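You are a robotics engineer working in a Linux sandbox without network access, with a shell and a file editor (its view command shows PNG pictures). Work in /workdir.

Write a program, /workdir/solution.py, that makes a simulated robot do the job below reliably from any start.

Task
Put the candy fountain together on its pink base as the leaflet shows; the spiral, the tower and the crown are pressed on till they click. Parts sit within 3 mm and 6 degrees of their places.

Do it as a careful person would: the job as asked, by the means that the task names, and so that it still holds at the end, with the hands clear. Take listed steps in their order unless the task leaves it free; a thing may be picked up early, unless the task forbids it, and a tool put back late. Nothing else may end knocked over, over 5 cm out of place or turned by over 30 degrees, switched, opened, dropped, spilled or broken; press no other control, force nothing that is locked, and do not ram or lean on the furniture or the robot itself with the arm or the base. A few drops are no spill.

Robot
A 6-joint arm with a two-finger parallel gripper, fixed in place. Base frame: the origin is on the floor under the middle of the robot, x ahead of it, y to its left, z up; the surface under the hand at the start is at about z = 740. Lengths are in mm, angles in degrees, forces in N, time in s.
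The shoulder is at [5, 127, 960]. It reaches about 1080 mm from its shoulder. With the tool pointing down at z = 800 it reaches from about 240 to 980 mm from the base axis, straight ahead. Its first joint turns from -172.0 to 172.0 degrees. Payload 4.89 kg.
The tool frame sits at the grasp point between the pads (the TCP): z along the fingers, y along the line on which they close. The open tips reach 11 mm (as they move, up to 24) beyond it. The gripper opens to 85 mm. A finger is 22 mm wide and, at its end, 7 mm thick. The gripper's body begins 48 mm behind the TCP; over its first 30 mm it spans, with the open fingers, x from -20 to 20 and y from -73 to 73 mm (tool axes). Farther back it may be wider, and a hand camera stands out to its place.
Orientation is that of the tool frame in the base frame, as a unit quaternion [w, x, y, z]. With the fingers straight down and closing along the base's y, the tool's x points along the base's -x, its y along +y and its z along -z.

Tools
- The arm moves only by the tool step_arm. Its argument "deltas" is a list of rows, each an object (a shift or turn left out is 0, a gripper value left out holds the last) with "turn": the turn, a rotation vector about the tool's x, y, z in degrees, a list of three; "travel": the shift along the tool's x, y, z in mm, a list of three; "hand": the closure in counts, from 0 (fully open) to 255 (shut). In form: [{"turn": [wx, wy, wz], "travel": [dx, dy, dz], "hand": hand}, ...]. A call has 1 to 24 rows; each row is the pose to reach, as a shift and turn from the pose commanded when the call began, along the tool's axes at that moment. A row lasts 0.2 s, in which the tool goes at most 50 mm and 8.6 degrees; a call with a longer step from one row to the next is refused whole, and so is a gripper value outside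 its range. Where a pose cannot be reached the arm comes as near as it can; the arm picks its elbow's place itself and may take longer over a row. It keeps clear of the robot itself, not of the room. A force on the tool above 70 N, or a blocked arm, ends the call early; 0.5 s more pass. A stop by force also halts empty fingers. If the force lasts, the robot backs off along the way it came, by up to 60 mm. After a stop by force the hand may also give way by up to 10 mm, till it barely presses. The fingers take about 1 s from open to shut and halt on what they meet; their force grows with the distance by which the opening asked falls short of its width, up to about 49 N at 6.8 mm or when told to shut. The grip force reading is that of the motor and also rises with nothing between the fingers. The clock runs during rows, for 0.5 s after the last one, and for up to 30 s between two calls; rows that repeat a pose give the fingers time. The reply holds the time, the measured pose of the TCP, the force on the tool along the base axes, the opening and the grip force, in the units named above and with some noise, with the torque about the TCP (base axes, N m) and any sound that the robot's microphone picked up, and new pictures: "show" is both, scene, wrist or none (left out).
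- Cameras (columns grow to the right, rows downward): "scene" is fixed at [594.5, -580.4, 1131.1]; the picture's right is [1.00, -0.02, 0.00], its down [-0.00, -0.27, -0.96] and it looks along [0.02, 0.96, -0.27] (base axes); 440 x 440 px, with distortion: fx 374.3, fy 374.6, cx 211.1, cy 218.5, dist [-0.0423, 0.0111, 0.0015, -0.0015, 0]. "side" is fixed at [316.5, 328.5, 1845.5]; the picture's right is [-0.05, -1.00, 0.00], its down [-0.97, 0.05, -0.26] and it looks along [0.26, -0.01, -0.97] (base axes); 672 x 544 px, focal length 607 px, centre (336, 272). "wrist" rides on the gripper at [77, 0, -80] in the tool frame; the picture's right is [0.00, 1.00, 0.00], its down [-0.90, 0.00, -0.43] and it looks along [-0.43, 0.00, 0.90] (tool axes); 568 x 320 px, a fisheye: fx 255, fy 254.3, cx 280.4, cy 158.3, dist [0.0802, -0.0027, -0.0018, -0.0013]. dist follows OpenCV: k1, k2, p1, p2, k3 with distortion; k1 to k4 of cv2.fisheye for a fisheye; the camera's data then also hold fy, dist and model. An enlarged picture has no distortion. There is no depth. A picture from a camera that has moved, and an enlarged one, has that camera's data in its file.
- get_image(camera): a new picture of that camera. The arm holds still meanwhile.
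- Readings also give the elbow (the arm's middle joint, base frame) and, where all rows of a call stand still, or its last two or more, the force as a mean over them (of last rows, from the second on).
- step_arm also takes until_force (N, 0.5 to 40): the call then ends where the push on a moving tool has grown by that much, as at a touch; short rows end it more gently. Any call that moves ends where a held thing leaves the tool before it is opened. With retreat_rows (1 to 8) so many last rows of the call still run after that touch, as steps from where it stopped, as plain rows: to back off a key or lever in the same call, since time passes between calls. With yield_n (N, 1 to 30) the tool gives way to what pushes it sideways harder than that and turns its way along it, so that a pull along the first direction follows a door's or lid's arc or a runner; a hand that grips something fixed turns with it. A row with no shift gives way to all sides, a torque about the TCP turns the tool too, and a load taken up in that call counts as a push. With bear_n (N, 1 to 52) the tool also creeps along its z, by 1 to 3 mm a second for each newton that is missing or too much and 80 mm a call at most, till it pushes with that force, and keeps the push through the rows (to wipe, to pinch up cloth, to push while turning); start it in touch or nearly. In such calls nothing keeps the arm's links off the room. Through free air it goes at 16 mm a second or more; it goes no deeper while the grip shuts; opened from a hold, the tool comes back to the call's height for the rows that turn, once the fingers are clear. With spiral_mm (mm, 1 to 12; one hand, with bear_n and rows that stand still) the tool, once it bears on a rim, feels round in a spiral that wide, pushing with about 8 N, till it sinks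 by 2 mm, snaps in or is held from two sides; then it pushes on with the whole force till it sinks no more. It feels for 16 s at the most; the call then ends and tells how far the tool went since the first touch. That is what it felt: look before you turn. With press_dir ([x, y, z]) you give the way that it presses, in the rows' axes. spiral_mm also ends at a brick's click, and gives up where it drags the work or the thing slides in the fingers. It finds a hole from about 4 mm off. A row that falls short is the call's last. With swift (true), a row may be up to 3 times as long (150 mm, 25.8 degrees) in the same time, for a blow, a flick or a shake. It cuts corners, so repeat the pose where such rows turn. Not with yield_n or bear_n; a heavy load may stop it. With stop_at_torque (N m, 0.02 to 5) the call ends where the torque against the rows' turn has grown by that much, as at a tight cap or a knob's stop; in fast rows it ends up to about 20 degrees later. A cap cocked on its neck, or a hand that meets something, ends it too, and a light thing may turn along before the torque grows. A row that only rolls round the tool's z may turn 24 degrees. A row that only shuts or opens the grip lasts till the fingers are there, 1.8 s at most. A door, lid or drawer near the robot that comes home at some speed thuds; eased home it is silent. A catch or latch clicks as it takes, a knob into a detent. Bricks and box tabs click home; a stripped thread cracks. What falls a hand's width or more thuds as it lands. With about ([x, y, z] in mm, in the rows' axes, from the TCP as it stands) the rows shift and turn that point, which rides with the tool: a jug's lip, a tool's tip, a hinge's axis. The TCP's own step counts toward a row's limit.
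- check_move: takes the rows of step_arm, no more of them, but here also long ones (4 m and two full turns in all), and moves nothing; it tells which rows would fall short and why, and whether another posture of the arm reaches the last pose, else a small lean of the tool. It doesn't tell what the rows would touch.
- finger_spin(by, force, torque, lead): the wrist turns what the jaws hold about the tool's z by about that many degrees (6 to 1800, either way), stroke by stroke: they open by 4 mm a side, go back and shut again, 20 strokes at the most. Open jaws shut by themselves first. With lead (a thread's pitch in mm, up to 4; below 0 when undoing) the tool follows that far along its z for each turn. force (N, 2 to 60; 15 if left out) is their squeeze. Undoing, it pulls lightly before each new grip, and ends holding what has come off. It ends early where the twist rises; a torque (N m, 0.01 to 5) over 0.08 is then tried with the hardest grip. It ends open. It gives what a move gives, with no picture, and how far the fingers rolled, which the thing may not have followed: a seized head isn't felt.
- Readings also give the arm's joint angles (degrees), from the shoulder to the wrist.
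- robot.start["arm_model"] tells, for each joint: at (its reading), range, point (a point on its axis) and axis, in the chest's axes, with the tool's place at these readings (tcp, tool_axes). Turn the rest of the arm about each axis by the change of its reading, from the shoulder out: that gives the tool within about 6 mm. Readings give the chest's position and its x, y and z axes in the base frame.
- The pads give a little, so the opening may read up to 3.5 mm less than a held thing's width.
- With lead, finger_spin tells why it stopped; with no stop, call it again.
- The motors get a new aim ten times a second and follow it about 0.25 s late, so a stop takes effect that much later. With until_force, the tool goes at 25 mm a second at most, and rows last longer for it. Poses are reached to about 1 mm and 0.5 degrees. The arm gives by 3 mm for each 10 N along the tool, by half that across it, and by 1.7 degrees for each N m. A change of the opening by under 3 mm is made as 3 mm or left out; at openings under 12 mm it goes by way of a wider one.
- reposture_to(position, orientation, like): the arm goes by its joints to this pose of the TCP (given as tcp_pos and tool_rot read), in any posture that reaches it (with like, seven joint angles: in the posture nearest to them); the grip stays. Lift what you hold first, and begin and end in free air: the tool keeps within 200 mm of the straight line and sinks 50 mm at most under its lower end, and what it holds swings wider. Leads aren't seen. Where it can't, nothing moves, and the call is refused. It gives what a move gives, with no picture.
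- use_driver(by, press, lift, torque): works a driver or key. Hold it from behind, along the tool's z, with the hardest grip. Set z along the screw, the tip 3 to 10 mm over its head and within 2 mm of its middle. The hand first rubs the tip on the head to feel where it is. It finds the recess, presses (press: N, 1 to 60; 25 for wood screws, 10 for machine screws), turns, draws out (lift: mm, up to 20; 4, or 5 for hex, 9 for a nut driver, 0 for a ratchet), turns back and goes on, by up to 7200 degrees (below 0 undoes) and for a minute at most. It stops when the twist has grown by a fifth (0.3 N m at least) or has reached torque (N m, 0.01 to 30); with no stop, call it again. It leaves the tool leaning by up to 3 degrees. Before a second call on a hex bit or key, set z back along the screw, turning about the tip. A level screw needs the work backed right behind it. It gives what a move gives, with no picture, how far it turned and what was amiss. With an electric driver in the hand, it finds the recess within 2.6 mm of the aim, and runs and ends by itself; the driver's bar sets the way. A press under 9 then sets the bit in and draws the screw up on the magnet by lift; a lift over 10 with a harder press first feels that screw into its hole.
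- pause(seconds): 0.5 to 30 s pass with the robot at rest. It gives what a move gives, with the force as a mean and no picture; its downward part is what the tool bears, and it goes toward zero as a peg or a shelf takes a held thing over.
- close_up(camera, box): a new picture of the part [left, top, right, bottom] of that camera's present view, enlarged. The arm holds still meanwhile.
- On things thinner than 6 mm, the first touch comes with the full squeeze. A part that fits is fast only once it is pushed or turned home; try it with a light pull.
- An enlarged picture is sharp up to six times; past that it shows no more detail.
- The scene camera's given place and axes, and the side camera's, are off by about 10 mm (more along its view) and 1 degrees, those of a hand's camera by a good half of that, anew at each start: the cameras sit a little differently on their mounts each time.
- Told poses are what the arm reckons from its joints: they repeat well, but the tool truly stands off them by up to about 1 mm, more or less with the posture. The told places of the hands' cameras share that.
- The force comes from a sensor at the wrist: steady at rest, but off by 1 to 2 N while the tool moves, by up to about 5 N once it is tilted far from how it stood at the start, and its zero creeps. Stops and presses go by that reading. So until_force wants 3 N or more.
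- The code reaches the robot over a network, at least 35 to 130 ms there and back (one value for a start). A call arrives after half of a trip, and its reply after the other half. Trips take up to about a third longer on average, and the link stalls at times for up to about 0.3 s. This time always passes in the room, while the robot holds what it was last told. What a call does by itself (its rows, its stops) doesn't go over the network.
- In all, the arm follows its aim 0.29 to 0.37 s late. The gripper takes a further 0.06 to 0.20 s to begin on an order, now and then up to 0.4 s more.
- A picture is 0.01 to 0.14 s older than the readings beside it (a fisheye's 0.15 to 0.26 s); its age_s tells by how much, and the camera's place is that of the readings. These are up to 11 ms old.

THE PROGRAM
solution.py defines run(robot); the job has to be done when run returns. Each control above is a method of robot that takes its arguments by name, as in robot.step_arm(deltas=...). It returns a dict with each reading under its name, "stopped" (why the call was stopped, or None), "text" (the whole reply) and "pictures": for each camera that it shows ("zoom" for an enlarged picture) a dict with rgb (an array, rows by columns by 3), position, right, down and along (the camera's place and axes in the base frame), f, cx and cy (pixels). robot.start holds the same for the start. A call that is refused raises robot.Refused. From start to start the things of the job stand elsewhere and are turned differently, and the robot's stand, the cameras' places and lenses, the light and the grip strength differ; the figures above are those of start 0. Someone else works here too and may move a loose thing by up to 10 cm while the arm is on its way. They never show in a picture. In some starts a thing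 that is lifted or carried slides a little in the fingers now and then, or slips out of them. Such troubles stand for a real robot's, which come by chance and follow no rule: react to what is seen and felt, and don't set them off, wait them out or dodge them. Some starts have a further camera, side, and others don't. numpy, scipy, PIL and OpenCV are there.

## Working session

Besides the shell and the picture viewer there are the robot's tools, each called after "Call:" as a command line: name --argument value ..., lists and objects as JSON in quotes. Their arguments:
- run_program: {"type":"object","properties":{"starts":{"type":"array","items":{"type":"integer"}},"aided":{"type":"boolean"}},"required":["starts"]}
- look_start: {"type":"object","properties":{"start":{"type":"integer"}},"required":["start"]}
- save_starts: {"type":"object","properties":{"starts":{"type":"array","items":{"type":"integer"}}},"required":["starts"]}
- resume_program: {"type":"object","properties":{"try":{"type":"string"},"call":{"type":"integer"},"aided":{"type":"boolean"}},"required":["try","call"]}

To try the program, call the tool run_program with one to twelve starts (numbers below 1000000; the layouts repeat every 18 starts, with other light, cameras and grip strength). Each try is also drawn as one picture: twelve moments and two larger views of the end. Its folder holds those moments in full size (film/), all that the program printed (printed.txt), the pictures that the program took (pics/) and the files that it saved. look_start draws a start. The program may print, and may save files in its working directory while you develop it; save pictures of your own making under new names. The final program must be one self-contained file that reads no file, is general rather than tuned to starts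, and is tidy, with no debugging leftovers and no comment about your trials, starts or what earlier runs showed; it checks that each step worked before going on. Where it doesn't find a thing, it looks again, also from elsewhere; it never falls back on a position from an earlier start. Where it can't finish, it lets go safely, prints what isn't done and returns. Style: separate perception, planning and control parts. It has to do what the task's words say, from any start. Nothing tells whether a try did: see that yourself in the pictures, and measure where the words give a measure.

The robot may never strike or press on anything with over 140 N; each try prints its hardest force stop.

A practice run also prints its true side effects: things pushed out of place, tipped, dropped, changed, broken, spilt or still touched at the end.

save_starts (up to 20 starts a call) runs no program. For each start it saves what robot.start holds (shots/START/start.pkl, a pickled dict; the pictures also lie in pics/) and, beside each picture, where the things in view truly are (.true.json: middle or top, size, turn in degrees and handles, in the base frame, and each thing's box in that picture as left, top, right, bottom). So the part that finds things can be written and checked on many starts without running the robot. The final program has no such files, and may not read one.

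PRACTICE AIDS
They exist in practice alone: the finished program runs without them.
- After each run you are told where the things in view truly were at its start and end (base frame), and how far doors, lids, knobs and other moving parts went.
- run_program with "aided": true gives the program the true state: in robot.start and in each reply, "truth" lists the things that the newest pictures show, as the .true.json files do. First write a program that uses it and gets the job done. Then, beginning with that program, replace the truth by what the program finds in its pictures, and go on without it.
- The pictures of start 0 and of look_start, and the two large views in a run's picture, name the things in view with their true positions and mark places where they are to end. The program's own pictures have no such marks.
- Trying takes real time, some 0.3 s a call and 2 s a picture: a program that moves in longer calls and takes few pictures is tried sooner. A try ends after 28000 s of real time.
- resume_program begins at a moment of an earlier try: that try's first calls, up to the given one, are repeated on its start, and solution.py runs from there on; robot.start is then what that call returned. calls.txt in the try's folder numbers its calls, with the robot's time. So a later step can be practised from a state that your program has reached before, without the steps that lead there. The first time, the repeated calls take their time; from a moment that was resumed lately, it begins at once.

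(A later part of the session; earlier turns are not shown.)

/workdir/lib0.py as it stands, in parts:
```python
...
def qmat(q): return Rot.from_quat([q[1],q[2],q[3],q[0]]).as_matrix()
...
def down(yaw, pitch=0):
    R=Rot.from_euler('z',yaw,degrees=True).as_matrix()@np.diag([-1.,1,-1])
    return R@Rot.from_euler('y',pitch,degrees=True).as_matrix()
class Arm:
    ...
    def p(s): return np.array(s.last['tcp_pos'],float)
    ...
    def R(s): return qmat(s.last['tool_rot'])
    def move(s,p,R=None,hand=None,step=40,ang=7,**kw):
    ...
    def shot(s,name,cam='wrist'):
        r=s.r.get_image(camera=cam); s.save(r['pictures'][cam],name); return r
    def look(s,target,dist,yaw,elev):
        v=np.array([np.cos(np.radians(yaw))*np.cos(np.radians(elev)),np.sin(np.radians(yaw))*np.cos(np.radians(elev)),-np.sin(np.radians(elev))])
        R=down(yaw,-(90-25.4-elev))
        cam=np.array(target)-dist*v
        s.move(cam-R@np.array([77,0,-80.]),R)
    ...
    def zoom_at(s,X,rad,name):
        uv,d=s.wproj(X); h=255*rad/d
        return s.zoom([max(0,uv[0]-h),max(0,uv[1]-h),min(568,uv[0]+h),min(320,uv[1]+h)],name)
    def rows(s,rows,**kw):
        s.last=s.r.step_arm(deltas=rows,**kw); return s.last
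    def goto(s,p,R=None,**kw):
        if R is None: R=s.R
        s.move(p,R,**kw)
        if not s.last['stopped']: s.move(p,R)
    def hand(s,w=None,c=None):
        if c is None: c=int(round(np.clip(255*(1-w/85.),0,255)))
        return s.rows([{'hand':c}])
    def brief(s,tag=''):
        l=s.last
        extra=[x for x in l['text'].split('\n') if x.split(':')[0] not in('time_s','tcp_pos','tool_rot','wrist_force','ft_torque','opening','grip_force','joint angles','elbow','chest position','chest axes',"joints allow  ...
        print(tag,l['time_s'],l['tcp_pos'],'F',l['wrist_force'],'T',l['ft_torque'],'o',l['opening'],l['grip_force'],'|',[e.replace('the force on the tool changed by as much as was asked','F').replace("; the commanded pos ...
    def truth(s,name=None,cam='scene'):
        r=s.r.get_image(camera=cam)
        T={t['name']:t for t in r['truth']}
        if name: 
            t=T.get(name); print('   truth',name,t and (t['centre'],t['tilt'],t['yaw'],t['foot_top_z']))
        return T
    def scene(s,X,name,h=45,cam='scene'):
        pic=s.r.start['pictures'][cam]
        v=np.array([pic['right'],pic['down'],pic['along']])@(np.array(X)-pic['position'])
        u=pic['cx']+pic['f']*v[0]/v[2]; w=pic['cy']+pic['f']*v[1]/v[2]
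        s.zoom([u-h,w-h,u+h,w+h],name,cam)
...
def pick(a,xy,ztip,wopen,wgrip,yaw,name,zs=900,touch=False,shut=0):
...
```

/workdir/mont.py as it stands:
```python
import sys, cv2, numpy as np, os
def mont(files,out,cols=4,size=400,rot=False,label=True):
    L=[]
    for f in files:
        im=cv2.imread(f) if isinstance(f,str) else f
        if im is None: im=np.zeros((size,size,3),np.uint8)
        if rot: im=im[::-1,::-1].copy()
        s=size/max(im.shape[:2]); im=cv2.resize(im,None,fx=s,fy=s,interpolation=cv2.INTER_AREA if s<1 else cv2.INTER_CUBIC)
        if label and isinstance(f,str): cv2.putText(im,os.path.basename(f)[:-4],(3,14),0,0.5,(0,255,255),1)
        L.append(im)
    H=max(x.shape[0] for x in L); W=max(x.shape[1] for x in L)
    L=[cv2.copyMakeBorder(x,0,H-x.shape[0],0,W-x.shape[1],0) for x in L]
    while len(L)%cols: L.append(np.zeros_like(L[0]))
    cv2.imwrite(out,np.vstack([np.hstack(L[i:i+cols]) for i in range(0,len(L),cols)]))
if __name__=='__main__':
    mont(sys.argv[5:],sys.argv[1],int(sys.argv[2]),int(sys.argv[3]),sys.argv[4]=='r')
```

Call:
resume_program --try "008_start0" --call 45 --aided true

```text
start 0: the program crashed; ended at 89 s after 29 calls; force stops 0; side effects: fn seal is still touched; picture: runs/009_start0/film.png
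truly, at the start (base frame, mm): fountain base middle [583.0, 382.0, 787.0], turned -45.0 degrees; fountain basin middle [480.0, 559.0, 758.0], turned 36.0 degrees; spindle seal middle [411.0, 379.0, 744.0], turned 42.0 degrees; large tier middle [745.0, 261.0, 756.0], turned -36.0 degrees; medium tier middle [672.0, 109.0, 754.0], turned -77.0 degrees; small tier middle [840.0, 120.0, 753.0], turned 133.0 degrees; spiral guide middle [853.0, 309.0, 748.0], turned -9.0 degrees; spiral feeder middle [278.0, 519.0, 808.0], turned -27.0 degrees; fountain tower middle [445.0, 789.0, 765.0], turned 75.0 degrees; fountain crown middle [936.0, 165.0, 756.0], turned -4.0 degrees; drying peg middle [278.0, 519.0, 753.0], turned -27.0 degrees
truly, at the end (base frame, mm): fountain base middle [583.0, 382.0, 787.0], turned -45.0 degrees; fountain basin middle [587.0, 384.0, 810.0], turned 35.0 degrees; spindle seal middle [587.0, 385.0, 812.0], turned 37.0 degrees; large tier middle [745.0, 261.0, 756.0], turned -36.0 degrees; medium tier middle [672.0, 109.0, 754.0], turned -77.0 degrees; small tier middle [840.0, 120.0, 753.0], turned 133.0 degrees; spiral guide middle [853.0, 309.0, 748.0], turned -9.0 degrees; spiral feeder middle [278.0, 519.0, 808.0], turned -27.0 degrees; fountain tower middle [445.0, 789.0, 765.0], turned 75.0 degrees; fountain crown middle [936.0, 165.0, 756.0], turned -4.0 degrees; leaflet middle [745.0, 662.0, 873.0], turned -42.0 degrees; drying peg middle [278.0, 519.0, 753.0], turned -27.0 degrees
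.0, 838.0])
push 69.1 [586.1, 384.0, 861.2] F [-3.7, -1.9, 18.8] T [-0.13, 0.22, 0.03] o 11.2 0.0 | ['mean force: [-3.74, -1.79, 18.8]']
push 70.6 [586.3, 384.1, 859.1] F [-3.6, -1.7, 19.5] T [-0.13, 0.23, 0.0] o 11.2 0.6 | ['mean force: [-3.68, -1.59, 19.47]']
push 72.0 [586.1, 384.1, 856.5] F [-3.4, -1.9, 18.5] T [-0.05, 0.19, 0.02] o 11.2 0.7 | ['mean force: [-3.49, -1.91, 18.58]']
push 73.5 [586.1, 384.1, 854.8] F [-3.4, -1.8, 18.1] T [-0.04, 0.15, 0.01] o 11.2 0.6 | ['mean force: [-3.42, -1.72, 18.33]']
push 75.0 [586.1, 384.2, 853.0] F [-3.3, -1.9, 18.6] T [-0.03, 0.14, 0.02] o 11.2 0.2 | ['mean force: [-3.34, -2.06, 18.72]']
   truth spindle seal ([587.0, 385.0, 824.0], 1, 37.0, [819.0, 829.0])
push 76.5 [586.3, 384.2, 850.8] F [-4.0, -1.9, 18.6] T [-0.04, 0.07, 0.02] o 11.2 0.6 | ['mean force: [-3.98, -1.9, 18.75]']
push 78.0 [586.1, 384.0, 848.4] F [-2.5, -1.1, 17.2] T [-0.11, -0.02, 0.01] o 11.2 0.1 | ['mean force: [-3.05, -1.22, 17.75]']
push 79.5 [586.2, 384.3, 846.8] F [-4.6, -2.1, 19.5] T [-0.08, 0.04, 0.0] o 11.2 0.2 | ['mean force: [-4.75, -2.04, 19.63]']
push 81.0 [586.2, 384.1, 845.2] F [-4.5, -2.2, 19.3] T [-0.06, 0.11, 0.01] o 11.2 0.0 | ['mean force: [-4.6, -2.24, 19.43]']
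push 82.5 [586.3, 384.0, 842.3] F [-4.0, -2.4, 18.7] T [0.0, 0.11, 0.01] o 11.2 0.3 | ['mean force: [-3.86, -2.46, 18.76]']
   truth spindle seal ([587.0, 385.0, 813.0], 1, 37.0, [809.0, 818.0])
push 84.0 [586.2, 384.2, 841.4] F [-4.8, -3.2, 20.4] T [0.07, 0.11, 0.03] o 11.2 0.1 | ['mean force: [-4.78, -3.04, 20.44]']
push 85.5 [586.1, 384.2, 841.4] F [-3.0, -3.4, 24.2] T [0.09, 0.11, 0.03] o 11.2 0.2 | ['mean force: [-3.15, -3.34, 24.11]']
push 87.0 [586.2, 384.1, 841.4] F [-6.4, -4.4, 29.0] T [0.1, 0.19, 0.02] o 11.2 0.7 | ['mean force: [-6.51, -4.35, 28.98]']
push 88.5 [586.1, 384.2, 841.3] F [-5.3, -4.7, 32.7] T [0.14, 0.16, 0.03] o 11.2 0.5 | ['mean force: [-5.2, -4.54, 32.76]']
   truth spindle seal ([587.0, 385.0, 812.0], 0, 37.0, [808.0, 817.0])
Traceback (most recent call last):
  File "solution.py", line 102, in run
    a.truth('spindle seal'); a.scene([*B,830],'sc')
                             ~~~~~~~^^^^^^^^^^^^^^^
  File "solution.py", line 74, in scene
    pic=s.r.start['pictures'][cam]
        ~~~~~~~~~~~~~~~~~~~~~^^^^^
KeyError: 'scene'
```

```bash
cd /workdir; python3 - <<'EOF'
s=open('lib0.py').read()
s=s.replace("        pic=s.r.start['pictures'][cam]\n        v=np","        pic={'position':np.array([594.5,-580.4,1131.1]),'right':[0.9999,-0.0171,0],'down':[-0.0046,-0.2717,-0.9624],'along':[0.0164,0.9622,-0.2718],'f':374.3,'cx':211.1,'cy':218.5}\n        v=np")
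open('lib0.py','w').write(s)
EOF
cat lib0.py > solution.py; cat >> solution.py <<'EOF'
def run(robot):
    a=Arm(robot)
    B=[585.8,384.8]
    a.move(a.p+[0,0,60],step=10); a.truth('spindle seal')
    z=pick(a,[278,519],864-17,30,8,45,'spiral',zs=950)
    a.move([a.p[0],a.p[1],z+110]); a.goto([*B,z+95],down(45),step=20); a.shot('spiral_over')
    a.move([*B,z+55],until_force=5,step=3); a.brief('spiral in'); a.truth('spiral feeder')
    for k in range(12):
        a.rows([{'travel':[0,0,1.0]},{'travel':[0,0,2.0]},{'travel':[0,0,2.0]},{'travel':[0,0,2.0]}]); a.brief('push')
        if a.last['wrist_force'][2]>40: break
    a.truth('spiral feeder');  a.scene([*B,880],'sc_spiral_in')
    a.rows([{'travel':[0,0,-6.0]},{'travel':[0,0,-12.0]}]); a.brief('relax')
    a.hand(w=30); a.move(a.p+[0,0,60],step=10); a.truth('spiral feeder')
    # tower: lay it round
    u=np.array([np.cos(np.radians(75)),np.sin(np.radians(75))])
    c=np.array([445,789.])-u*20
    z=pick(a,c,765-10,75,50,75,'tower',zs=1000); a.truth('fountain tower')
    a.move([a.p[0],a.p[1],z+70]); a.move([450,640,z+70],down(0)); a.goto([430,570,z+20],down(-105)); a.brief('turned'); a.truth('fountain tower')
    a.move([430,570,z-5],until_force=4,step=3); a.brief('laid')
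    a.hand(w=75); a.move(a.p+[0,0,80],step=10); a.truth('fountain tower')
EOF
```

```text
(no output)
```

Call:
resume_program --try "009_start0" --call 73 --aided true

```text
start 0: the program ran to its end; ended at 167 s after 56 calls; force stops 0; side effects: none; picture: runs/010_start0/film.png
truly, at the start (base frame, mm): fountain base middle [583.0, 382.0, 787.0], turned -45.0 degrees; fountain basin middle [480.0, 559.0, 758.0], turned 36.0 degrees; spindle seal middle [411.0, 379.0, 744.0], turned 42.0 degrees; large tier middle [745.0, 261.0, 756.0], turned -36.0 degrees; medium tier middle [672.0, 109.0, 754.0], turned -77.0 degrees; small tier middle [840.0, 120.0, 753.0], turned 133.0 degrees; spiral guide middle [853.0, 309.0, 748.0], turned -9.0 degrees; spiral feeder middle [278.0, 519.0, 808.0], turned -27.0 degrees; fountain tower middle [445.0, 789.0, 765.0], turned 75.0 degrees; fountain crown middle [936.0, 165.0, 756.0], turned -4.0 degrees; drying peg middle [278.0, 519.0, 753.0], turned -27.0 degrees
truly, at the end (base frame, mm): fountain base middle [583.0, 382.0, 787.0], turned -45.0 degrees; fountain basin middle [587.0, 384.0, 810.0], turned 35.0 degrees; spindle seal middle [587.0, 385.0, 813.0], turned 37.0 degrees; large tier middle [745.0, 261.0, 756.0], turned -36.0 degrees; medium tier middle [672.0, 109.0, 754.0], turned -77.0 degrees; small tier middle [840.0, 120.0, 753.0], turned 133.0 degrees; spiral guide middle [853.0, 309.0, 748.0], turned -9.0 degrees; spiral feeder middle [586.0, 385.0, 873.0], turned -29.0 degrees; fountain tower middle [422.0, 551.0, 765.0], turned 165.0 degrees; fountain crown middle [936.0, 165.0, 756.0], turned -4.0 degrees; drying peg middle [278.0, 519.0, 753.0], turned -27.0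 degrees; leaflet middle [745.0, 662.0, 873.0], turned -42.0 degrees
.0, 385.0, 939.6] F [0.0, -0.5, 4.5] T [0.03, 0.04, 0.01] o 6.8 48.0 | ['mean force: [-0.03, -0.65, 4.5]']
push 116.5 [586.3, 385.0, 939.5] F [-0.4, -1.1, 8.6] T [0.03, 0.07, 0.01] o 6.8 47.9 | ['mean force: [-0.4, -0.86, 8.59]']
push 118.0 [585.9, 385.0, 939.4] F [-0.1, -1.2, 12.3] T [0.03, 0.0, 0.01] o 6.8 48.2 | ['mean force: [0.08, -1.26, 12.34]']
push 119.4 [585.6, 384.7, 938.6] F [-2.3, -2.2, 15.6] T [-0.01, 0.05, 0.02] o 6.8 48.3 | ['mean force: [-2.17, -2.22, 15.47]', 'heard: snap']
push 120.9 [585.6, 384.6, 938.6] F [-3.2, -2.3, 19.3] T [0.0, 0.08, 0.02] o 6.8 47.6 | ['mean force: [-3.23, -2.15, 19.25]']
push 122.4 [585.5, 384.6, 938.6] F [-4.2, -2.5, 23.6] T [0.0, 0.08, 0.02] o 6.8 48.2 | ['mean force: [-4.08, -2.44, 23.42]']
push 123.9 [585.5, 384.5, 938.6] F [-5.0, -2.9, 27.5] T [0.01, 0.09, 0.01] o 6.8 47.7 | ['mean force: [-4.92, -2.85, 27.68]']
push 125.4 [585.5, 384.5, 938.4] F [-5.8, -3.3, 31.2] T [0.01, 0.1, 0.03] o 6.8 48.5 | ['mean force: [-5.79, -3.28, 31.24]']
push 126.8 [585.8, 384.9, 936.8] F [-3.6, -2.7, 31.2] T [-0.05, 0.07, 0.01] o 6.8 48.1 | ['mean force: [-3.98, -2.5, 31.38]']
push 128.3 [585.9, 385.1, 935.3] F [-3.2, -2.6, 31.0] T [-0.06, 0.12, 0.01] o 6.8 47.8 | ['mean force: [-3.24, -2.7, 31.07]']
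push 129.8 [586.3, 385.3, 933.8] F [-4.1, -3.1, 32.9] T [-0.05, 0.12, 0.01] o 6.8 48.0 | ['mean force: [-4.0, -3.19, 32.66]']
push 131.3 [586.3, 385.4, 933.8] F [-4.9, -3.6, 36.4] T [-0.07, 0.14, 0.03] o 6.8 48.0 | ['mean force: [-4.85, -3.72, 36.4]']
   truth spiral feeder ([586.0, 385.0, 873.0], 0, -29.0, [817.0, 929.0])
relax 132.5 [586.3, 385.4, 933.8] F [-0.5, -1.2, 11.2] T [0.05, -0.11, 0.02] o 6.8 48.0 | []
   truth spiral feeder ([586.0, 385.0, 873.0], 0, -29.0, [817.0, 929.0])
tower down 147.2 [439.0, 769.7, 776.0] F [-0.3, 0.5, 0.6] T [-0.08, -0.06, 0.02] o 75.1 0.1 | []
tower shut 149.3 [439.0, 769.7, 776.2] F [-0.4, -0.3, 0.6] T [0.04, -0.06, 0.02] o 49.6 47.8 | ['mean force: [-0.43, -0.06, 0.62]']
tower lift 151.8 [439.5, 769.6, 801.5] F [0.0, -0.2, -1.9] T [0.02, -0.01, 0.01] o 49.6 47.0 | []
   truth fountain tower ([445.0, 789.0, 790.0], 90, 27.0, [765.0, 815.0])
turned 160.7 [430.3, 570.0, 796.1] F [-0.3, 0.9, -1.1] T [-0.13, -0.03, 0.02] o 49.6 47.5 | []
   truth fountain tower ([425.0, 550.0, 785.0], 90, 105.0, [760.0, 811.0])
laid 163.2 [430.3, 570.4, 776.0] F [-0.7, -0.2, -0.1] T [0.05, -0.09, 0.03] o 49.6 47.1 | ['stopped in row 9: F']
   truth fountain tower ([422.0, 551.0, 765.0], 90, 165.0, [737.0, 793.0])
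```

```bash
cd /workdir; head -12 runs/010_start0/printed.txt | cut -c1-150; tail -1 runs/010_start0/calls.txt
cat lib0.py > solution.py; cat >> solution.py <<'EOF'
def run(robot):
    a=Arm(robot)
    B=[585.8,384.8]
    # tower lies at 425,551 with its narrow end toward azimuth -105
    u=np.array([np.cos(np.radians(-105)),np.sin(np.radians(-105)),0]); Z=np.array([0,0,1.])
    a.shot('lying')
    c=np.array([425,551,765.]); g=c-u*20
    z=-(u+Z)/np.sqrt(2); x=(Z-u)/np.sqrt(2); R=np.column_stack([x,np.cross(z,x),z])
    p=g-8*z
    a.move(a.p+[0,0,60]); a.goto(p-z*70,R); a.brief('pre'); print(a.last['joint angles']); a.shot('pre'); a.scene(g+[0,0,40],'sc_pre',70)
    a.move(p,R,until_force=5,step=4); a.brief('at')
    a.hand(w=0); a.brief('shut'); a.shot('held')
    a.move(a.p+[0,0,60],step=6); a.brief('lift')
    p1=a.p
    sg=1 if a.last['joint angles'][6]<0 else -1
    R1=R@Rot.from_euler('z',sg*90,degrees=True).as_matrix(); R2=R@Rot.from_euler('z',sg*180,degrees=True).as_matrix()
    a.move(p1,R1); a.goto(p1,R2); a.brief('flipped'); print(a.last['joint angles']); a.truth('fountain tower'); a.shot('flipped'); a.scene(p1,'sc_flip',70)
    a.move(p1-[0,0,60],until_force=4,step=3); a.brief('stood'); a.truth('fountain tower')
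    a.hand(w=80); a.move(a.p-z*70,step=10); T=a.truth('fountain tower'); a.shot('stood')
    a.move(a.p+[0,0,120]); c=T['fountain tower']['centre']
    z=pick(a,c,868-21,60,32,45,'tower',zs=980); a.truth('fountain tower')
    a.move([a.p[0],a.p[1],z+205]); a.goto([*B,z+200],down(45),step=20); a.shot('tower_over')
    a.move([*B,z+130],until_force=5,step=3); a.brief('tower in'); a.truth('fountain tower')
    a.move([*B,z+60],until_force=5,step=3); a.brief('tower in'); a.truth('fountain tower')
    a.move([*B,z+45],until_force=5,step=3); a.brief('tower in'); a.truth('fountain tower')
    for k in range(12):
        a.rows([{'travel':[0,0,1.0]},{'travel':[0,0,2.0]},{'travel':[0,0,2.0]},{'travel':[0,0,2.0]}]); a.brief('push')
        if a.last['wrist_force'][2]>40 or 'snap' in a.last['text']: break
    a.truth('fountain tower'); a.scene([*B,860],'sc_tower_in')
EOF
```

```text
   truth spindle seal ([587.0, 385.0, 813.0], 0, 37.0, [808.0, 817.0])
spiral down 100.2 [277.9, 518.7, 871.8] F [0.0, 0.1, 0.4] T [-0.02, -0.01, 0.03] o 29.9 0.0 | []
spiral shut 101.7 [277.9, 518.7, 871.8] F [0.2, 0.3, 0.6] T [-0.03, 0.0, 0.03] o 6.8 47.6 | ['mean force: [0.05, 0.2, 0.41]']
spiral lift 104.1 [278.0, 518.8, 896.6] F [-0.6, 0.3, -0.7] T [-0.04, -0.09, -0.01] o 6.8 48.1 | []
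spiral in 113.5 [585.8, 384.9, 939.7] F [0.7, -0.7, 0.3] T [0.07, 0.04, 0.02] o 6.8 48.1 | ['stopped in row 12: F']
   truth spiral feeder ([586.0, 385.0, 875.0], 0, -29.0, [819.0, 931.0])
push 115.0 [586.0, 385.0, 939.6] F [0.0, -0.5, 4.5] T [0.03, 0.04, 0.01] o 6.8 48.0 | ['mean force: [-0.03, -0.65, 4.5]']
push 116.5 [586.3, 385.0, 939.5] F [-0.4, -1.1, 8.6] T [0.03, 0.07, 0.01] o 6.8 47.9 | ['mean force: [-0.4, -0.86, 8.59]']
push 118.0 [585.9, 385.0, 939.4] F [-0.1, -1.2, 12.3] T [0.03, 0.0, 0.01] o 6.8 48.2 | ['mean force: [0.08, -1.26, 12.34]']
push 119.4 [585.6, 384.7, 938.6] F [-2.3, -2.2, 15.6] T [-0.01, 0.05, 0.02] o 6.8 48.3 | ['mean force: [-2.17, -2.22, 15.47]', 'heard: snap']
push 120.9 [585.6, 384.6, 938.6] F [-3.2, -2.3, 19.3] T [0.0, 0.08, 0.02] o 6.8 47.6 | ['mean force: [-3.23, -2.15, 19.25]']
push 122.4 [585.5, 384.6, 938.6] F [-4.2, -2.5, 23.6] T [0.0, 0.08, 0.02] o 6.8 48.2 | ['mean force: [-4.08, -2.44, 23.42]']
129 167.1 s get_image
```

Call:
resume_program --try "010_start0" --call 128 --aided true

```text
start 0: the program ran to its end; ended at 239 s after 52 calls; force stops 0; side effects: fn tower is still touched; picture: runs/011_start0/film.png
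truly, at the start (base frame, mm): fountain base middle [583.0, 382.0, 787.0], turned -45.0 degrees; fountain basin middle [480.0, 559.0, 758.0], turned 36.0 degrees; spindle seal middle [411.0, 379.0, 744.0], turned 42.0 degrees; large tier middle [745.0, 261.0, 756.0], turned -36.0 degrees; medium tier middle [672.0, 109.0, 754.0], turned -77.0 degrees; small tier middle [840.0, 120.0, 753.0], turned 133.0 degrees; spiral guide middle [853.0, 309.0, 748.0], turned -9.0 degrees; spiral feeder middle [278.0, 519.0, 808.0], turned -27.0 degrees; fountain tower middle [445.0, 789.0, 765.0], turned 75.0 degrees; fountain crown middle [936.0, 165.0, 756.0], turned -4.0 degrees; drying peg middle [278.0, 519.0, 753.0], turned -27.0 degrees
truly, at the end (base frame, mm): fountain base middle [583.0, 382.0, 787.0], turned -45.0 degrees; fountain basin middle [587.0, 384.0, 810.0], turned 35.0 degrees; large tier middle [745.0, 261.0, 756.0], turned -36.0 degrees; medium tier middle [672.0, 109.0, 754.0], turned -77.0 degrees; small tier middle [840.0, 120.0, 753.0], turned 133.0 degrees; spiral guide middle [853.0, 309.0, 748.0], turned -9.0 degrees; spiral feeder middle [586.0, 385.0, 873.0], turned -29.0 degrees; fountain tower middle [587.0, 384.0, 859.0], turned -97.0 degrees; fountain crown middle [936.0, 165.0, 756.0], turned -4.0 degrees; leaflet middle [745.0, 662.0, 873.0], turned -42.0 degrees; drying peg middle [278.0, 519.0, 753.0], turned -27.0 degrees
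8] o 75.5 0.2 | []
shut 177.1 [428.2, 565.2, 771.1] F [-0.9, -1.5, 2.1] T [0.2, -0.08, -0.03] o 49.3 47.1 | ['mean force: [-1.02, -1.39, 0.54]']
lift 180.1 [428.4, 565.1, 830.5] F [-0.7, -1.5, -1.2] T [0.16, -0.06, -0.04] o 49.3 46.7 | []
flipped 187.5 [428.2, 565.0, 830.9] F [-0.2, -1.0, -1.0] T [0.08, 0.0, 0.0] o 49.3 46.9 | []
[35.9, 37.2, 0.0, 118.6, 193.5, 63.6, -30.0]
   truth fountain tower ([430.0, 571.0, 845.0], 1, -97.0, [781.0, 909.0])
stood 191.7 [428.2, 565.5, 790.2] F [-1.2, -0.6, 0.9] T [-0.03, -0.08, -0.08] o 49.3 46.8 | ['stopped in row 16: F']
   truth fountain tower ([430.0, 571.0, 804.0], 0, -97.0, [740.0, 868.0])
   truth fountain tower ([430.0, 571.0, 804.0], 0, -97.0, [740.0, 868.0])
tower down 206.7 [430.2, 571.6, 870.4] F [-0.3, -0.2, 0.3] T [0.02, -0.04, 0.03] o 60.5 0.1 | []
tower shut 208.4 [430.1, 571.6, 870.4] F [-0.3, -0.1, 0.5] T [-0.02, -0.04, 0.02] o 31.6 48.7 | ['mean force: [-0.34, -0.06, 0.42]']
tower lift 210.9 [429.7, 571.0, 894.9] F [-0.5, 0.0, -1.6] T [-0.02, -0.07, -0.01] o 31.6 48.8 | []
   truth fountain tower ([430.0, 571.0, 828.0], 0, -96.0, [764.0, 892.0])
tower in 222.5 [584.6, 384.4, 1000.1] F [-0.2, 0.5, -0.2] T [-0.06, -0.03, 0.02] o 31.6 48.9 | []
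   truth fountain tower ([585.0, 384.0, 934.0], 0, -97.0, [870.0, 998.0])
tower in 228.3 [586.1, 384.7, 930.0] F [0.4, -0.3, -0.8] T [0.04, 0.04, 0.01] o 31.6 48.7 | []
   truth fountain tower ([586.0, 384.0, 864.0], 0, -97.0, [800.0, 928.0])
tower in 229.6 [586.0, 384.8, 926.6] F [-0.1, 0.2, 0.8] T [-0.01, -0.06, 0.02] o 31.6 48.7 | ['stopped in row 4: F']
   truth fountain tower ([586.0, 384.0, 860.0], 0, -97.0, [796.0, 924.0])
push 231.2 [585.9, 384.8, 926.6] F [-0.9, 0.2, 4.2] T [-0.04, -0.06, 0.02] o 31.6 49.2 | ['mean force: [-0.91, 0.1, 4.35]']
push 232.7 [586.1, 385.0, 926.5] F [-1.1, 0.1, 8.4] T [-0.07, -0.02, 0.01] o 31.6 49.1 | ['mean force: [-1.2, -0.01, 8.42]']
push 234.2 [586.1, 385.1, 926.4] F [-0.7, -0.6, 12.1] T [-0.06, 0.07, 0.02] o 31.6 48.9 | ['mean force: [-0.5, -0.58, 12.03]']
push 235.6 [585.9, 385.2, 926.4] F [-0.1, -0.8, 14.1] T [-0.05, 0.05, 0.0] o 31.6 48.6 | ['mean force: [-0.14, -0.76, 14.16]']
push 237.1 [585.8, 385.3, 926.3] F [-0.5, -0.8, 18.1] T [-0.08, 0.04, 0.01] o 31.6 48.4 | ['mean force: [-0.39, -0.74, 18.14]']
push 238.6 [586.3, 384.6, 925.5] F [-0.6, -3.5, 21.5] T [-0.03, 0.07, 0.06] o 31.6 48.9 | ['mean force: [-0.67, -3.46, 21.54]', 'heard: snap']
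   truth fountain tower ([587.0, 384.0, 859.0], 0, -97.0, [795.0, 923.0])
```

```bash
cd /workdir; d=runs/$(ls runs | tail -1); head -16 $d/printed.txt | cut -c1-150; tail -1 $d/calls.txt; cd $d;  python3 ../../mont.py ../../view/b.png 4 400 n sc_pre.png held.png sc_flip.png flipped.png stood.png tower_held.png tower_over.png sc_tower_in.png
```

```text
pre 171.0 [416.3, 516.5, 820.2] F [-1.0, -0.3, 0.5] T [-0.04, -0.07, -0.1] o 75.5 0.0 | []
[31.9, 35.8, 0.0, 126.3, 198.6, 61.3, 146.5]
at 175.4 [428.1, 565.4, 771.0] F [-1.3, -1.4, -0.4] T [0.15, -0.12, -0.08] o 75.5 0.2 | []
shut 177.1 [428.2, 565.2, 771.1] F [-0.9, -1.5, 2.1] T [0.2, -0.08, -0.03] o 49.3 47.1 | ['mean force: [-1.02, -1.39, 0.54]']
lift 180.1 [428.4, 565.1, 830.5] F [-0.7, -1.5, -1.2] T [0.16, -0.06, -0.04] o 49.3 46.7 | []
flipped 187.5 [428.2, 565.0, 830.9] F [-0.2, -1.0, -1.0] T [0.08, 0.0, 0.0] o 49.3 46.9 | []
[35.9, 37.2, 0.0, 118.6, 193.5, 63.6, -30.0]
   truth fountain tower ([430.0, 571.0, 845.0], 1, -97.0, [781.0, 909.0])
stood 191.7 [428.2, 565.5, 790.2] F [-1.2, -0.6, 0.9] T [-0.03, -0.08, -0.08] o 49.3 46.8 | ['stopped in row 16: F']
   truth fountain tower ([430.0, 571.0, 804.0], 0, -97.0, [740.0, 868.0])
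   truth fountain tower ([430.0, 571.0, 804.0], 0, -97.0, [740.0, 868.0])
tower down 206.7 [430.2, 571.6, 870.4] F [-0.3, -0.2, 0.3] T [0.02, -0.04, 0.03] o 60.5 0.1 | []
tower shut 208.4 [430.1, 571.6, 870.4] F [-0.3, -0.1, 0.5] T [-0.02, -0.04, 0.02] o 31.6 48.7 | ['mean force: [-0.34, -0.06, 0.42]']
tower lift 210.9 [429.7, 571.0, 894.9] F [-0.5, 0.0, -1.6] T [-0.02, -0.07, -0.01] o 31.6 48.8 | []
   truth fountain tower ([430.0, 571.0, 828.0], 0, -96.0, [764.0, 892.0])
tower in 222.5 [584.6, 384.4, 1000.1] F [-0.2, 0.5, -0.2] T [-0.06, -0.03, 0.02] o 31.6 48.9 | []
180 238.8 s close_up
```

View /workdir/view/b.png

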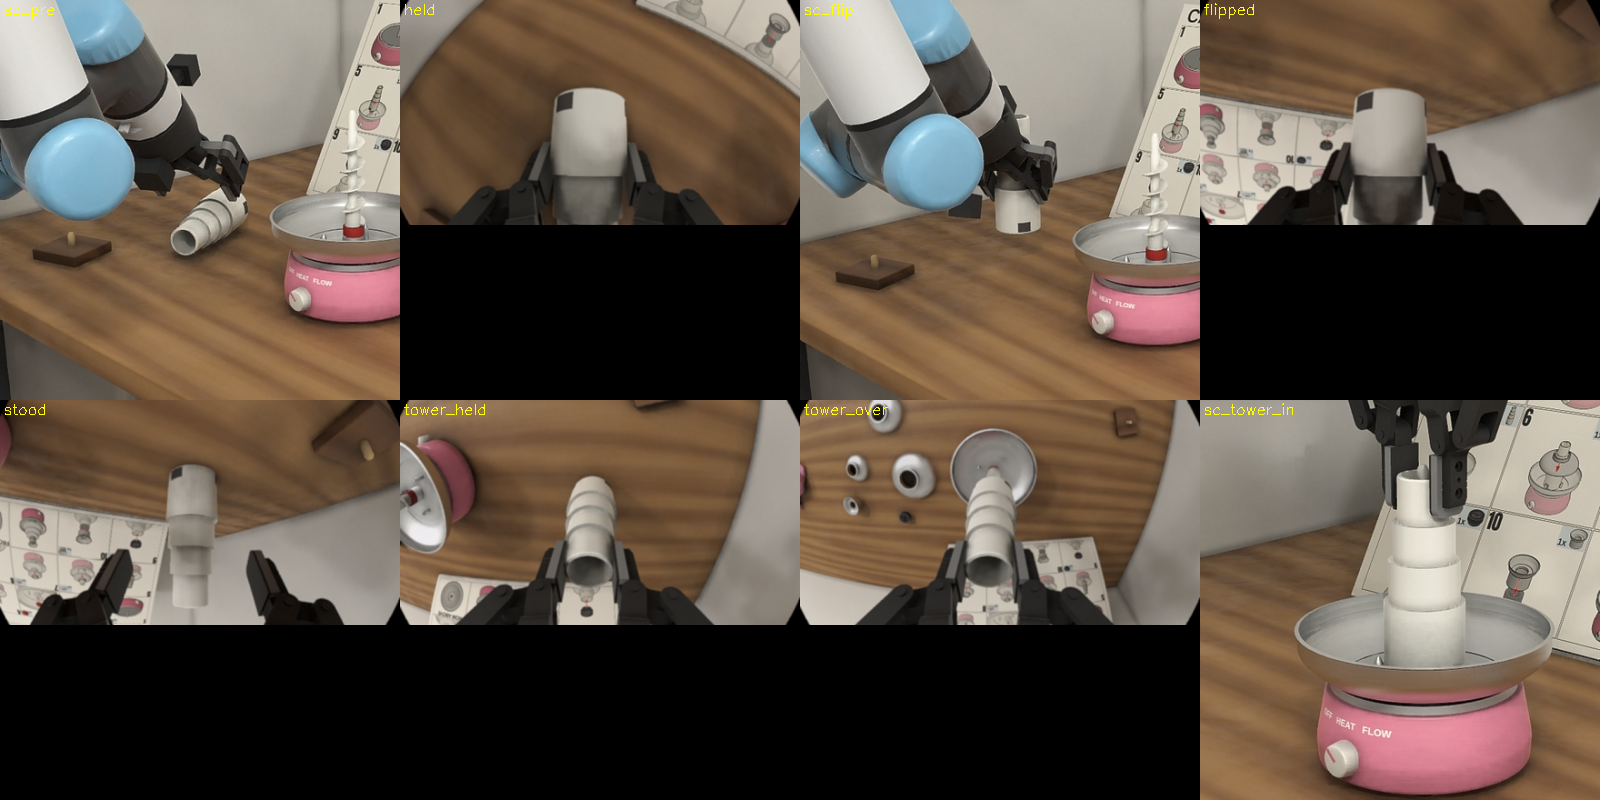

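```bash
cd /workdir; cat lib0.py > solution.py; cat >> solution.py <<'EOF'
def push(a,name):
    for k in range(14):
        a.rows([{'travel':[0,0,1.0]},{'travel':[0,0,2.0]},{'travel':[0,0,2.0]},{'travel':[0,0,2.0]}]); a.brief('push')
        if a.last['wrist_force'][2]>40 or 'snap' in a.last['text']: break
def run(robot):
    a=Arm(robot)
    B=[586.3,384.5]
    a.rows([{'travel':[0,0,-6.0]}]); a.hand(w=50); a.move(a.p+[0,0,60],step=10); a.shot('tower_done')
    a.look([*B,900],200,45,60); a.zoom_at([*B,900],40,'ttop'); a.zoom_at([*B,860],100,'tall')
    a.move(a.p+[0,0,30],down(45))
    for n,c,top,w in (('large tier',[745,261],772,52),('medium tier',[672,109],769,46),('small tier',[840,120],766,40)):
        z=pick(a,c,top-8,w+14,w,20,n[:5],zs=990); a.truth(n)
        a.move([a.p[0],a.p[1],z+200]); a.goto([*B,z+195],down(45),step=20); a.shot(n[:5]+'_over')
        a.move([*B,z+130],until_force=4,step=4); a.brief('in')
        if not a.last['stopped']: a.move([*B,z+60],until_force=4,step=3); a.brief('in')
        a.truth(n); a.scene([*B,890],'sc_'+n[:5])
        a.hand(w=w+12); a.move(a.p+[0,0,90],step=10); a.truth(n)
    z=pick(a,[853,309],756-8,50,32,20,'guide',zs=1000); a.truth('spiral guide')
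    a.move([a.p[0],a.p[1],z+200]); a.goto([*B,z+195],down(45),step=20); a.shot('guide_over')
    a.move([*B,z+160],until_force=4,step=3); a.brief('in'); a.truth('spiral guide')
    a.rows([{}]*8,bear_n=12); a.brief('bear'); a.truth('spiral guide'); a.scene([*B,910],'sc_guide',37)
    a.rows([{'travel':[0,0,-3.5]}]); a.hand(w=45); a.move(a.p+[0,0,60],step=10); a.truth('spiral guide')
    z=pick(a,[936,165],772-12,70,54,10,'crown',zs=1010); a.truth('fountain crown')
    a.move([a.p[0],a.p[1],z+215]); a.goto([*B,z+205],down(45),step=20); a.shot('crown_over')
    a.move([*B,z+160],until_force=4,step=3); a.brief('in'); a.truth('fountain crown')
    push(a,'crown'); a.truth('fountain crown'); a.scene([*B,910],'sc_crown',37)
    a.rows([{'travel':[0,0,-6]}]); a.hand(w=70); a.move(a.p+[0,0,60],step=10); a.truth('fountain crown')
    a.look([*B,900],200,45,60); a.zoom_at([*B,880],100,'final')
EOF
```

```text
(no output)
```

Call:
resume_program --try "011_start0" --call 180 --aided true

```text
start 0: the program crashed; ended at 237 s after 5 calls; force stops 0; side effects: none; picture: runs/012_start0/film.png
truly, at the start (base frame, mm): fountain base middle [583.0, 382.0, 787.0], turned -45.0 degrees; fountain basin middle [480.0, 559.0, 758.0], turned 36.0 degrees; spindle seal middle [411.0, 379.0, 744.0], turned 42.0 degrees; large tier middle [745.0, 261.0, 756.0], turned -36.0 degrees; medium tier middle [672.0, 109.0, 754.0], turned -77.0 degrees; small tier middle [840.0, 120.0, 753.0], turned 133.0 degrees; spiral guide middle [853.0, 309.0, 748.0], turned -9.0 degrees; spiral feeder middle [278.0, 519.0, 808.0], turned -27.0 degrees; fountain tower middle [445.0, 789.0, 765.0], turned 75.0 degrees; fountain crown middle [936.0, 165.0, 756.0], turned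 -4.0 degrees; drying peg middle [278.0, 519.0, 753.0], turned -27.0 degrees
truly, at the end (base frame, mm): fountain base middle [584.0, 381.0, 787.0], turned -45.0 degrees; fountain basin middle [587.0, 384.0, 810.0], turned 35.0 degrees; spindle seal middle [587.0, 385.0, 813.0], turned 37.0 degrees; large tier middle [745.0, 261.0, 756.0], turned -36.0 degrees; medium tier middle [672.0, 109.0, 754.0], turned -77.0 degrees; small tier middle [840.0, 120.0, 753.0], turned 133.0 degrees; spiral guide middle [853.0, 309.0, 748.0], turned -9.0 degrees; spiral feeder middle [586.0, 384.0, 873.0], turned -29.0 degrees; fountain tower middle [358.0, 600.0, 765.0], turned -133.0 degrees; fountain crown middle [936.0, 165.0, 756.0], turned -4.0 degrees; leaflet middle [745.0, 662.0, 873.0], turned -42.0 degrees; drying peg middle [278.0, 519.0, 753.0], turned -27.0 degrees
Traceback (most recent call last):
  File "solution.py", line 101, in run
    a.look([*B,900],200,45,60); a.zoom_at([*B,900],40,'ttop'); a.zoom_at([*B,860],100,'tall')
                                ~~~~~~~~~^^^^^^^^^^^^^^^^^^^^
  File "solution.py", line 52, in zoom_at
    uv,d=s.wproj(X); h=255*rad/d
         ~~~~~~~^^^
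  File "solution.py", line 43, in wproj
    pic=s.r.start['pictures']['wrist']
        ~~~~~~~~~~~~~~~~~~~~~^^^^^^^^^
KeyError: 'wrist'
```

```bash
cd /workdir; d=runs/$(ls runs | tail -1); head -34 $d/printed.txt | cut -c1-140; tail -1 $d/calls.txt; cd $d;  python3 ../../mont.py ../../view/b.png 4 400 n ttop.png sc_large.png sc_mediu.png sc_small.png sc_guide.png sc_crown.png final.png tall.png large_over.png small_over.png guide_over.png crown_over.png
```

```text
Traceback (most recent call last):
  File "solution.py", line 101, in run
    a.look([*B,900],200,45,60); a.zoom_at([*B,900],40,'ttop'); a.zoom_at([*B,860],100,'tall')
                                ~~~~~~~~~^^^^^^^^^^^^^^^^^^^^
  File "solution.py", line 52, in zoom_at
    uv,d=s.wproj(X); h=255*rad/d
         ~~~~~~~^^^
  File "solution.py", line 43, in wproj
    pic=s.r.start['pictures']['wrist']
        ~~~~~~~~~~~~~~~~~~~~~^^^^^^^^^
KeyError: 'wrist'
185 237.2 s step_arm[ WARN:0@0.008] global loadsave.cpp:275 findDecoder imread_('ttop.png'): can't open/read file: check file path/integrity
[ WARN:0@0.009] global loadsave.cpp:275 findDecoder imread_('sc_large.png'): can't open/read file: check file path/integrity
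[ WARN:0@0.009] global loadsave.cpp:275 findDecoder imread_('sc_mediu.png'): can't open/read file: check file path/integrity
[ WARN:0@0.009] global loadsave.cpp:275 findDecoder imread_('sc_small.png'): can't open/read file: check file path/integrity
[ WARN:0@0.010] global loadsave.cpp:275 findDecoder imread_('sc_guide.png'): can't open/read file: check file path/integrity
[ WARN:0@0.010] global loadsave.cpp:275 findDecoder imread_('sc_crown.png'): can't open/read file: check file path/integrity
[ WARN:0@0.010] global loadsave.cpp:275 findDecoder imread_('final.png'): can't open/read file: check file path/integrity
[ WARN:0@0.010] global loadsave.cpp:275 findDecoder imread_('tall.png'): can't open/read file: check file path/integrity
[ WARN:0@0.010] global loadsave.cpp:275 findDecoder imread_('large_over.png'): can't open/read file: check file path/integrity
[ WARN:0@0.010] global loadsave.cpp:275 findDecoder imread_('small_over.png'): can't open/read file: check file path/integrity
[ WARN:0@0.011] global loadsave.cpp:275 findDecoder imread_('guide_over.png'): can't open/read file: check file path/integrity
[ WARN:0@0.011] global loadsave.cpp:275 findDecoder imread_('crown_over.png'): can't open/read file: check file path/integrity
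```

View /workdir/view/b.png

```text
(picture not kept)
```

```bash
cd /workdir; ls runs/012_start0 runs/012_start0/film; diff <(head -180 runs/012_start0/calls.txt) <(head -180 runs/011_start0/calls.txt) | head -10; cd runs/012_start0; python3 - <<'EOF'
import cv2
im=cv2.imread('film.png'); cv2.imwrite('/workdir/view/b.png',cv2.resize(im,None,fx=0.8,fy=0.8,interpolation=cv2.INTER_AREA))
EOF
```

```text
runs/012_start0:
calls.txt
film
film.png
pics
printed.txt
solution.py
tower_done.pkl
tower_done.png

runs/012_start0/film:
00_165s.png
01_175s.png
02_175s.png
03_187s.png
04_197s.png
05_197s.png
06_208s.png
07_208s.png
08_220s.png
09_234s.png
10_234s.png
11_237s.png
167,180c167,180
< 167 219.1 s step_arm
< 168 219.3 s get_image
< 169 220.5 s step_arm
< 170 220.6 s get_image
< 171 221.6 s step_arm
< 172 221.7 s get_image
< 173 223.2 s step_arm
< 174 224.7 s step_arm
< 175 226.2 s step_arm
```

View /workdir/view/b.png

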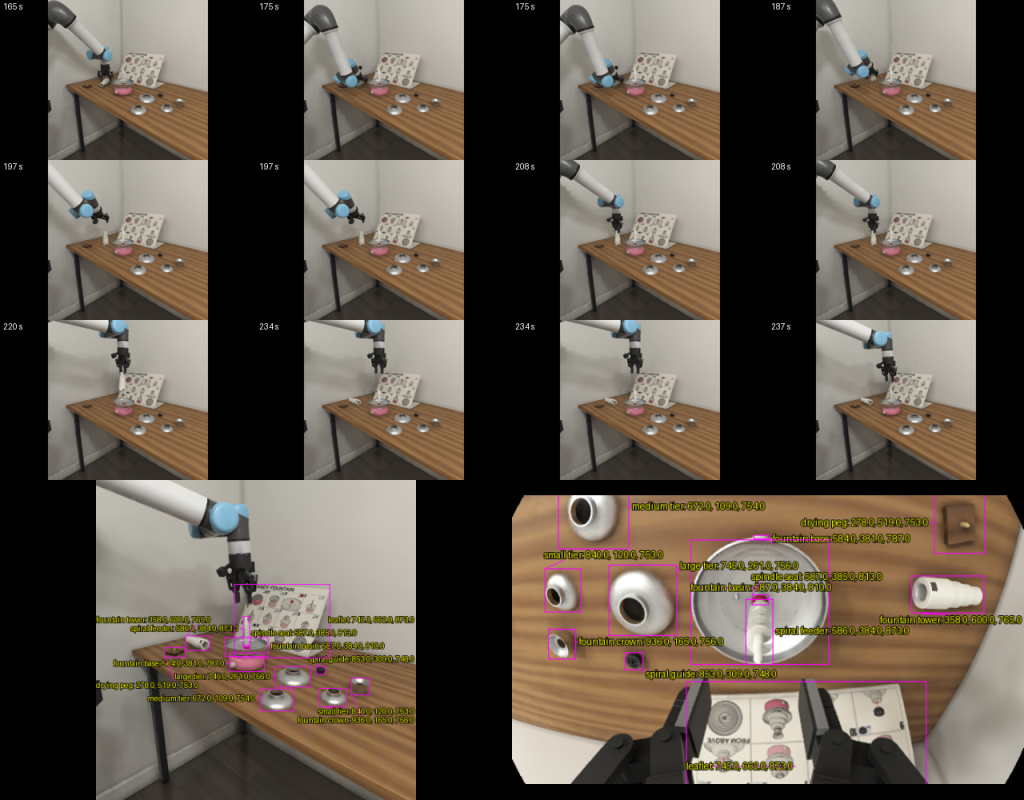

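```bash
cd /workdir; python3 - <<'EOF'
s=open('lib0.py').read()
s=s.replace("""        pic=s.r.start['pictures']['wrist']
        R0=qmat(s.r.start['tool_rot']); p0=np.array(s.r.start['tcp_pos'])
""","""        pic={'right':[0,1,0],'down':[-.903,0,-.43],'along':[-.43,0,.903],'position':np.array([77,0,-80.]),'f':255,'fy':254.3,'cx':280.4,'cy':158.3,'dist':[0.0802,-0.0027,-0.0018,-0.0013]}
        R0=np.eye(3); p0=np.zeros(3)
""")
open('lib0.py','w').write(s)
t=open('runs/012_start0/solution.py').read()
t=t[t.index('def push('):]
t=t.replace("    a.rows([{'travel':[0,0,-6.0]}]); a.hand(w=50)","""    a.brief('begin'); a.truth('fountain tower')
    for k in range(5):
        a.move([*B,920],until_force=5,step=4); a.brief('tower in')
        if a.p[2]<930: break
        a.rows([{}]*6,bear_n=8,spiral_mm=3); a.brief('spiral')
    push(a,'tower'); a.truth('fountain tower')
    a.rows([{'travel':[0,0,-6.0]}]); a.hand(w=50)""")
open('solution.py','w').write(s+t)
EOF
```

```text
(no output)
```

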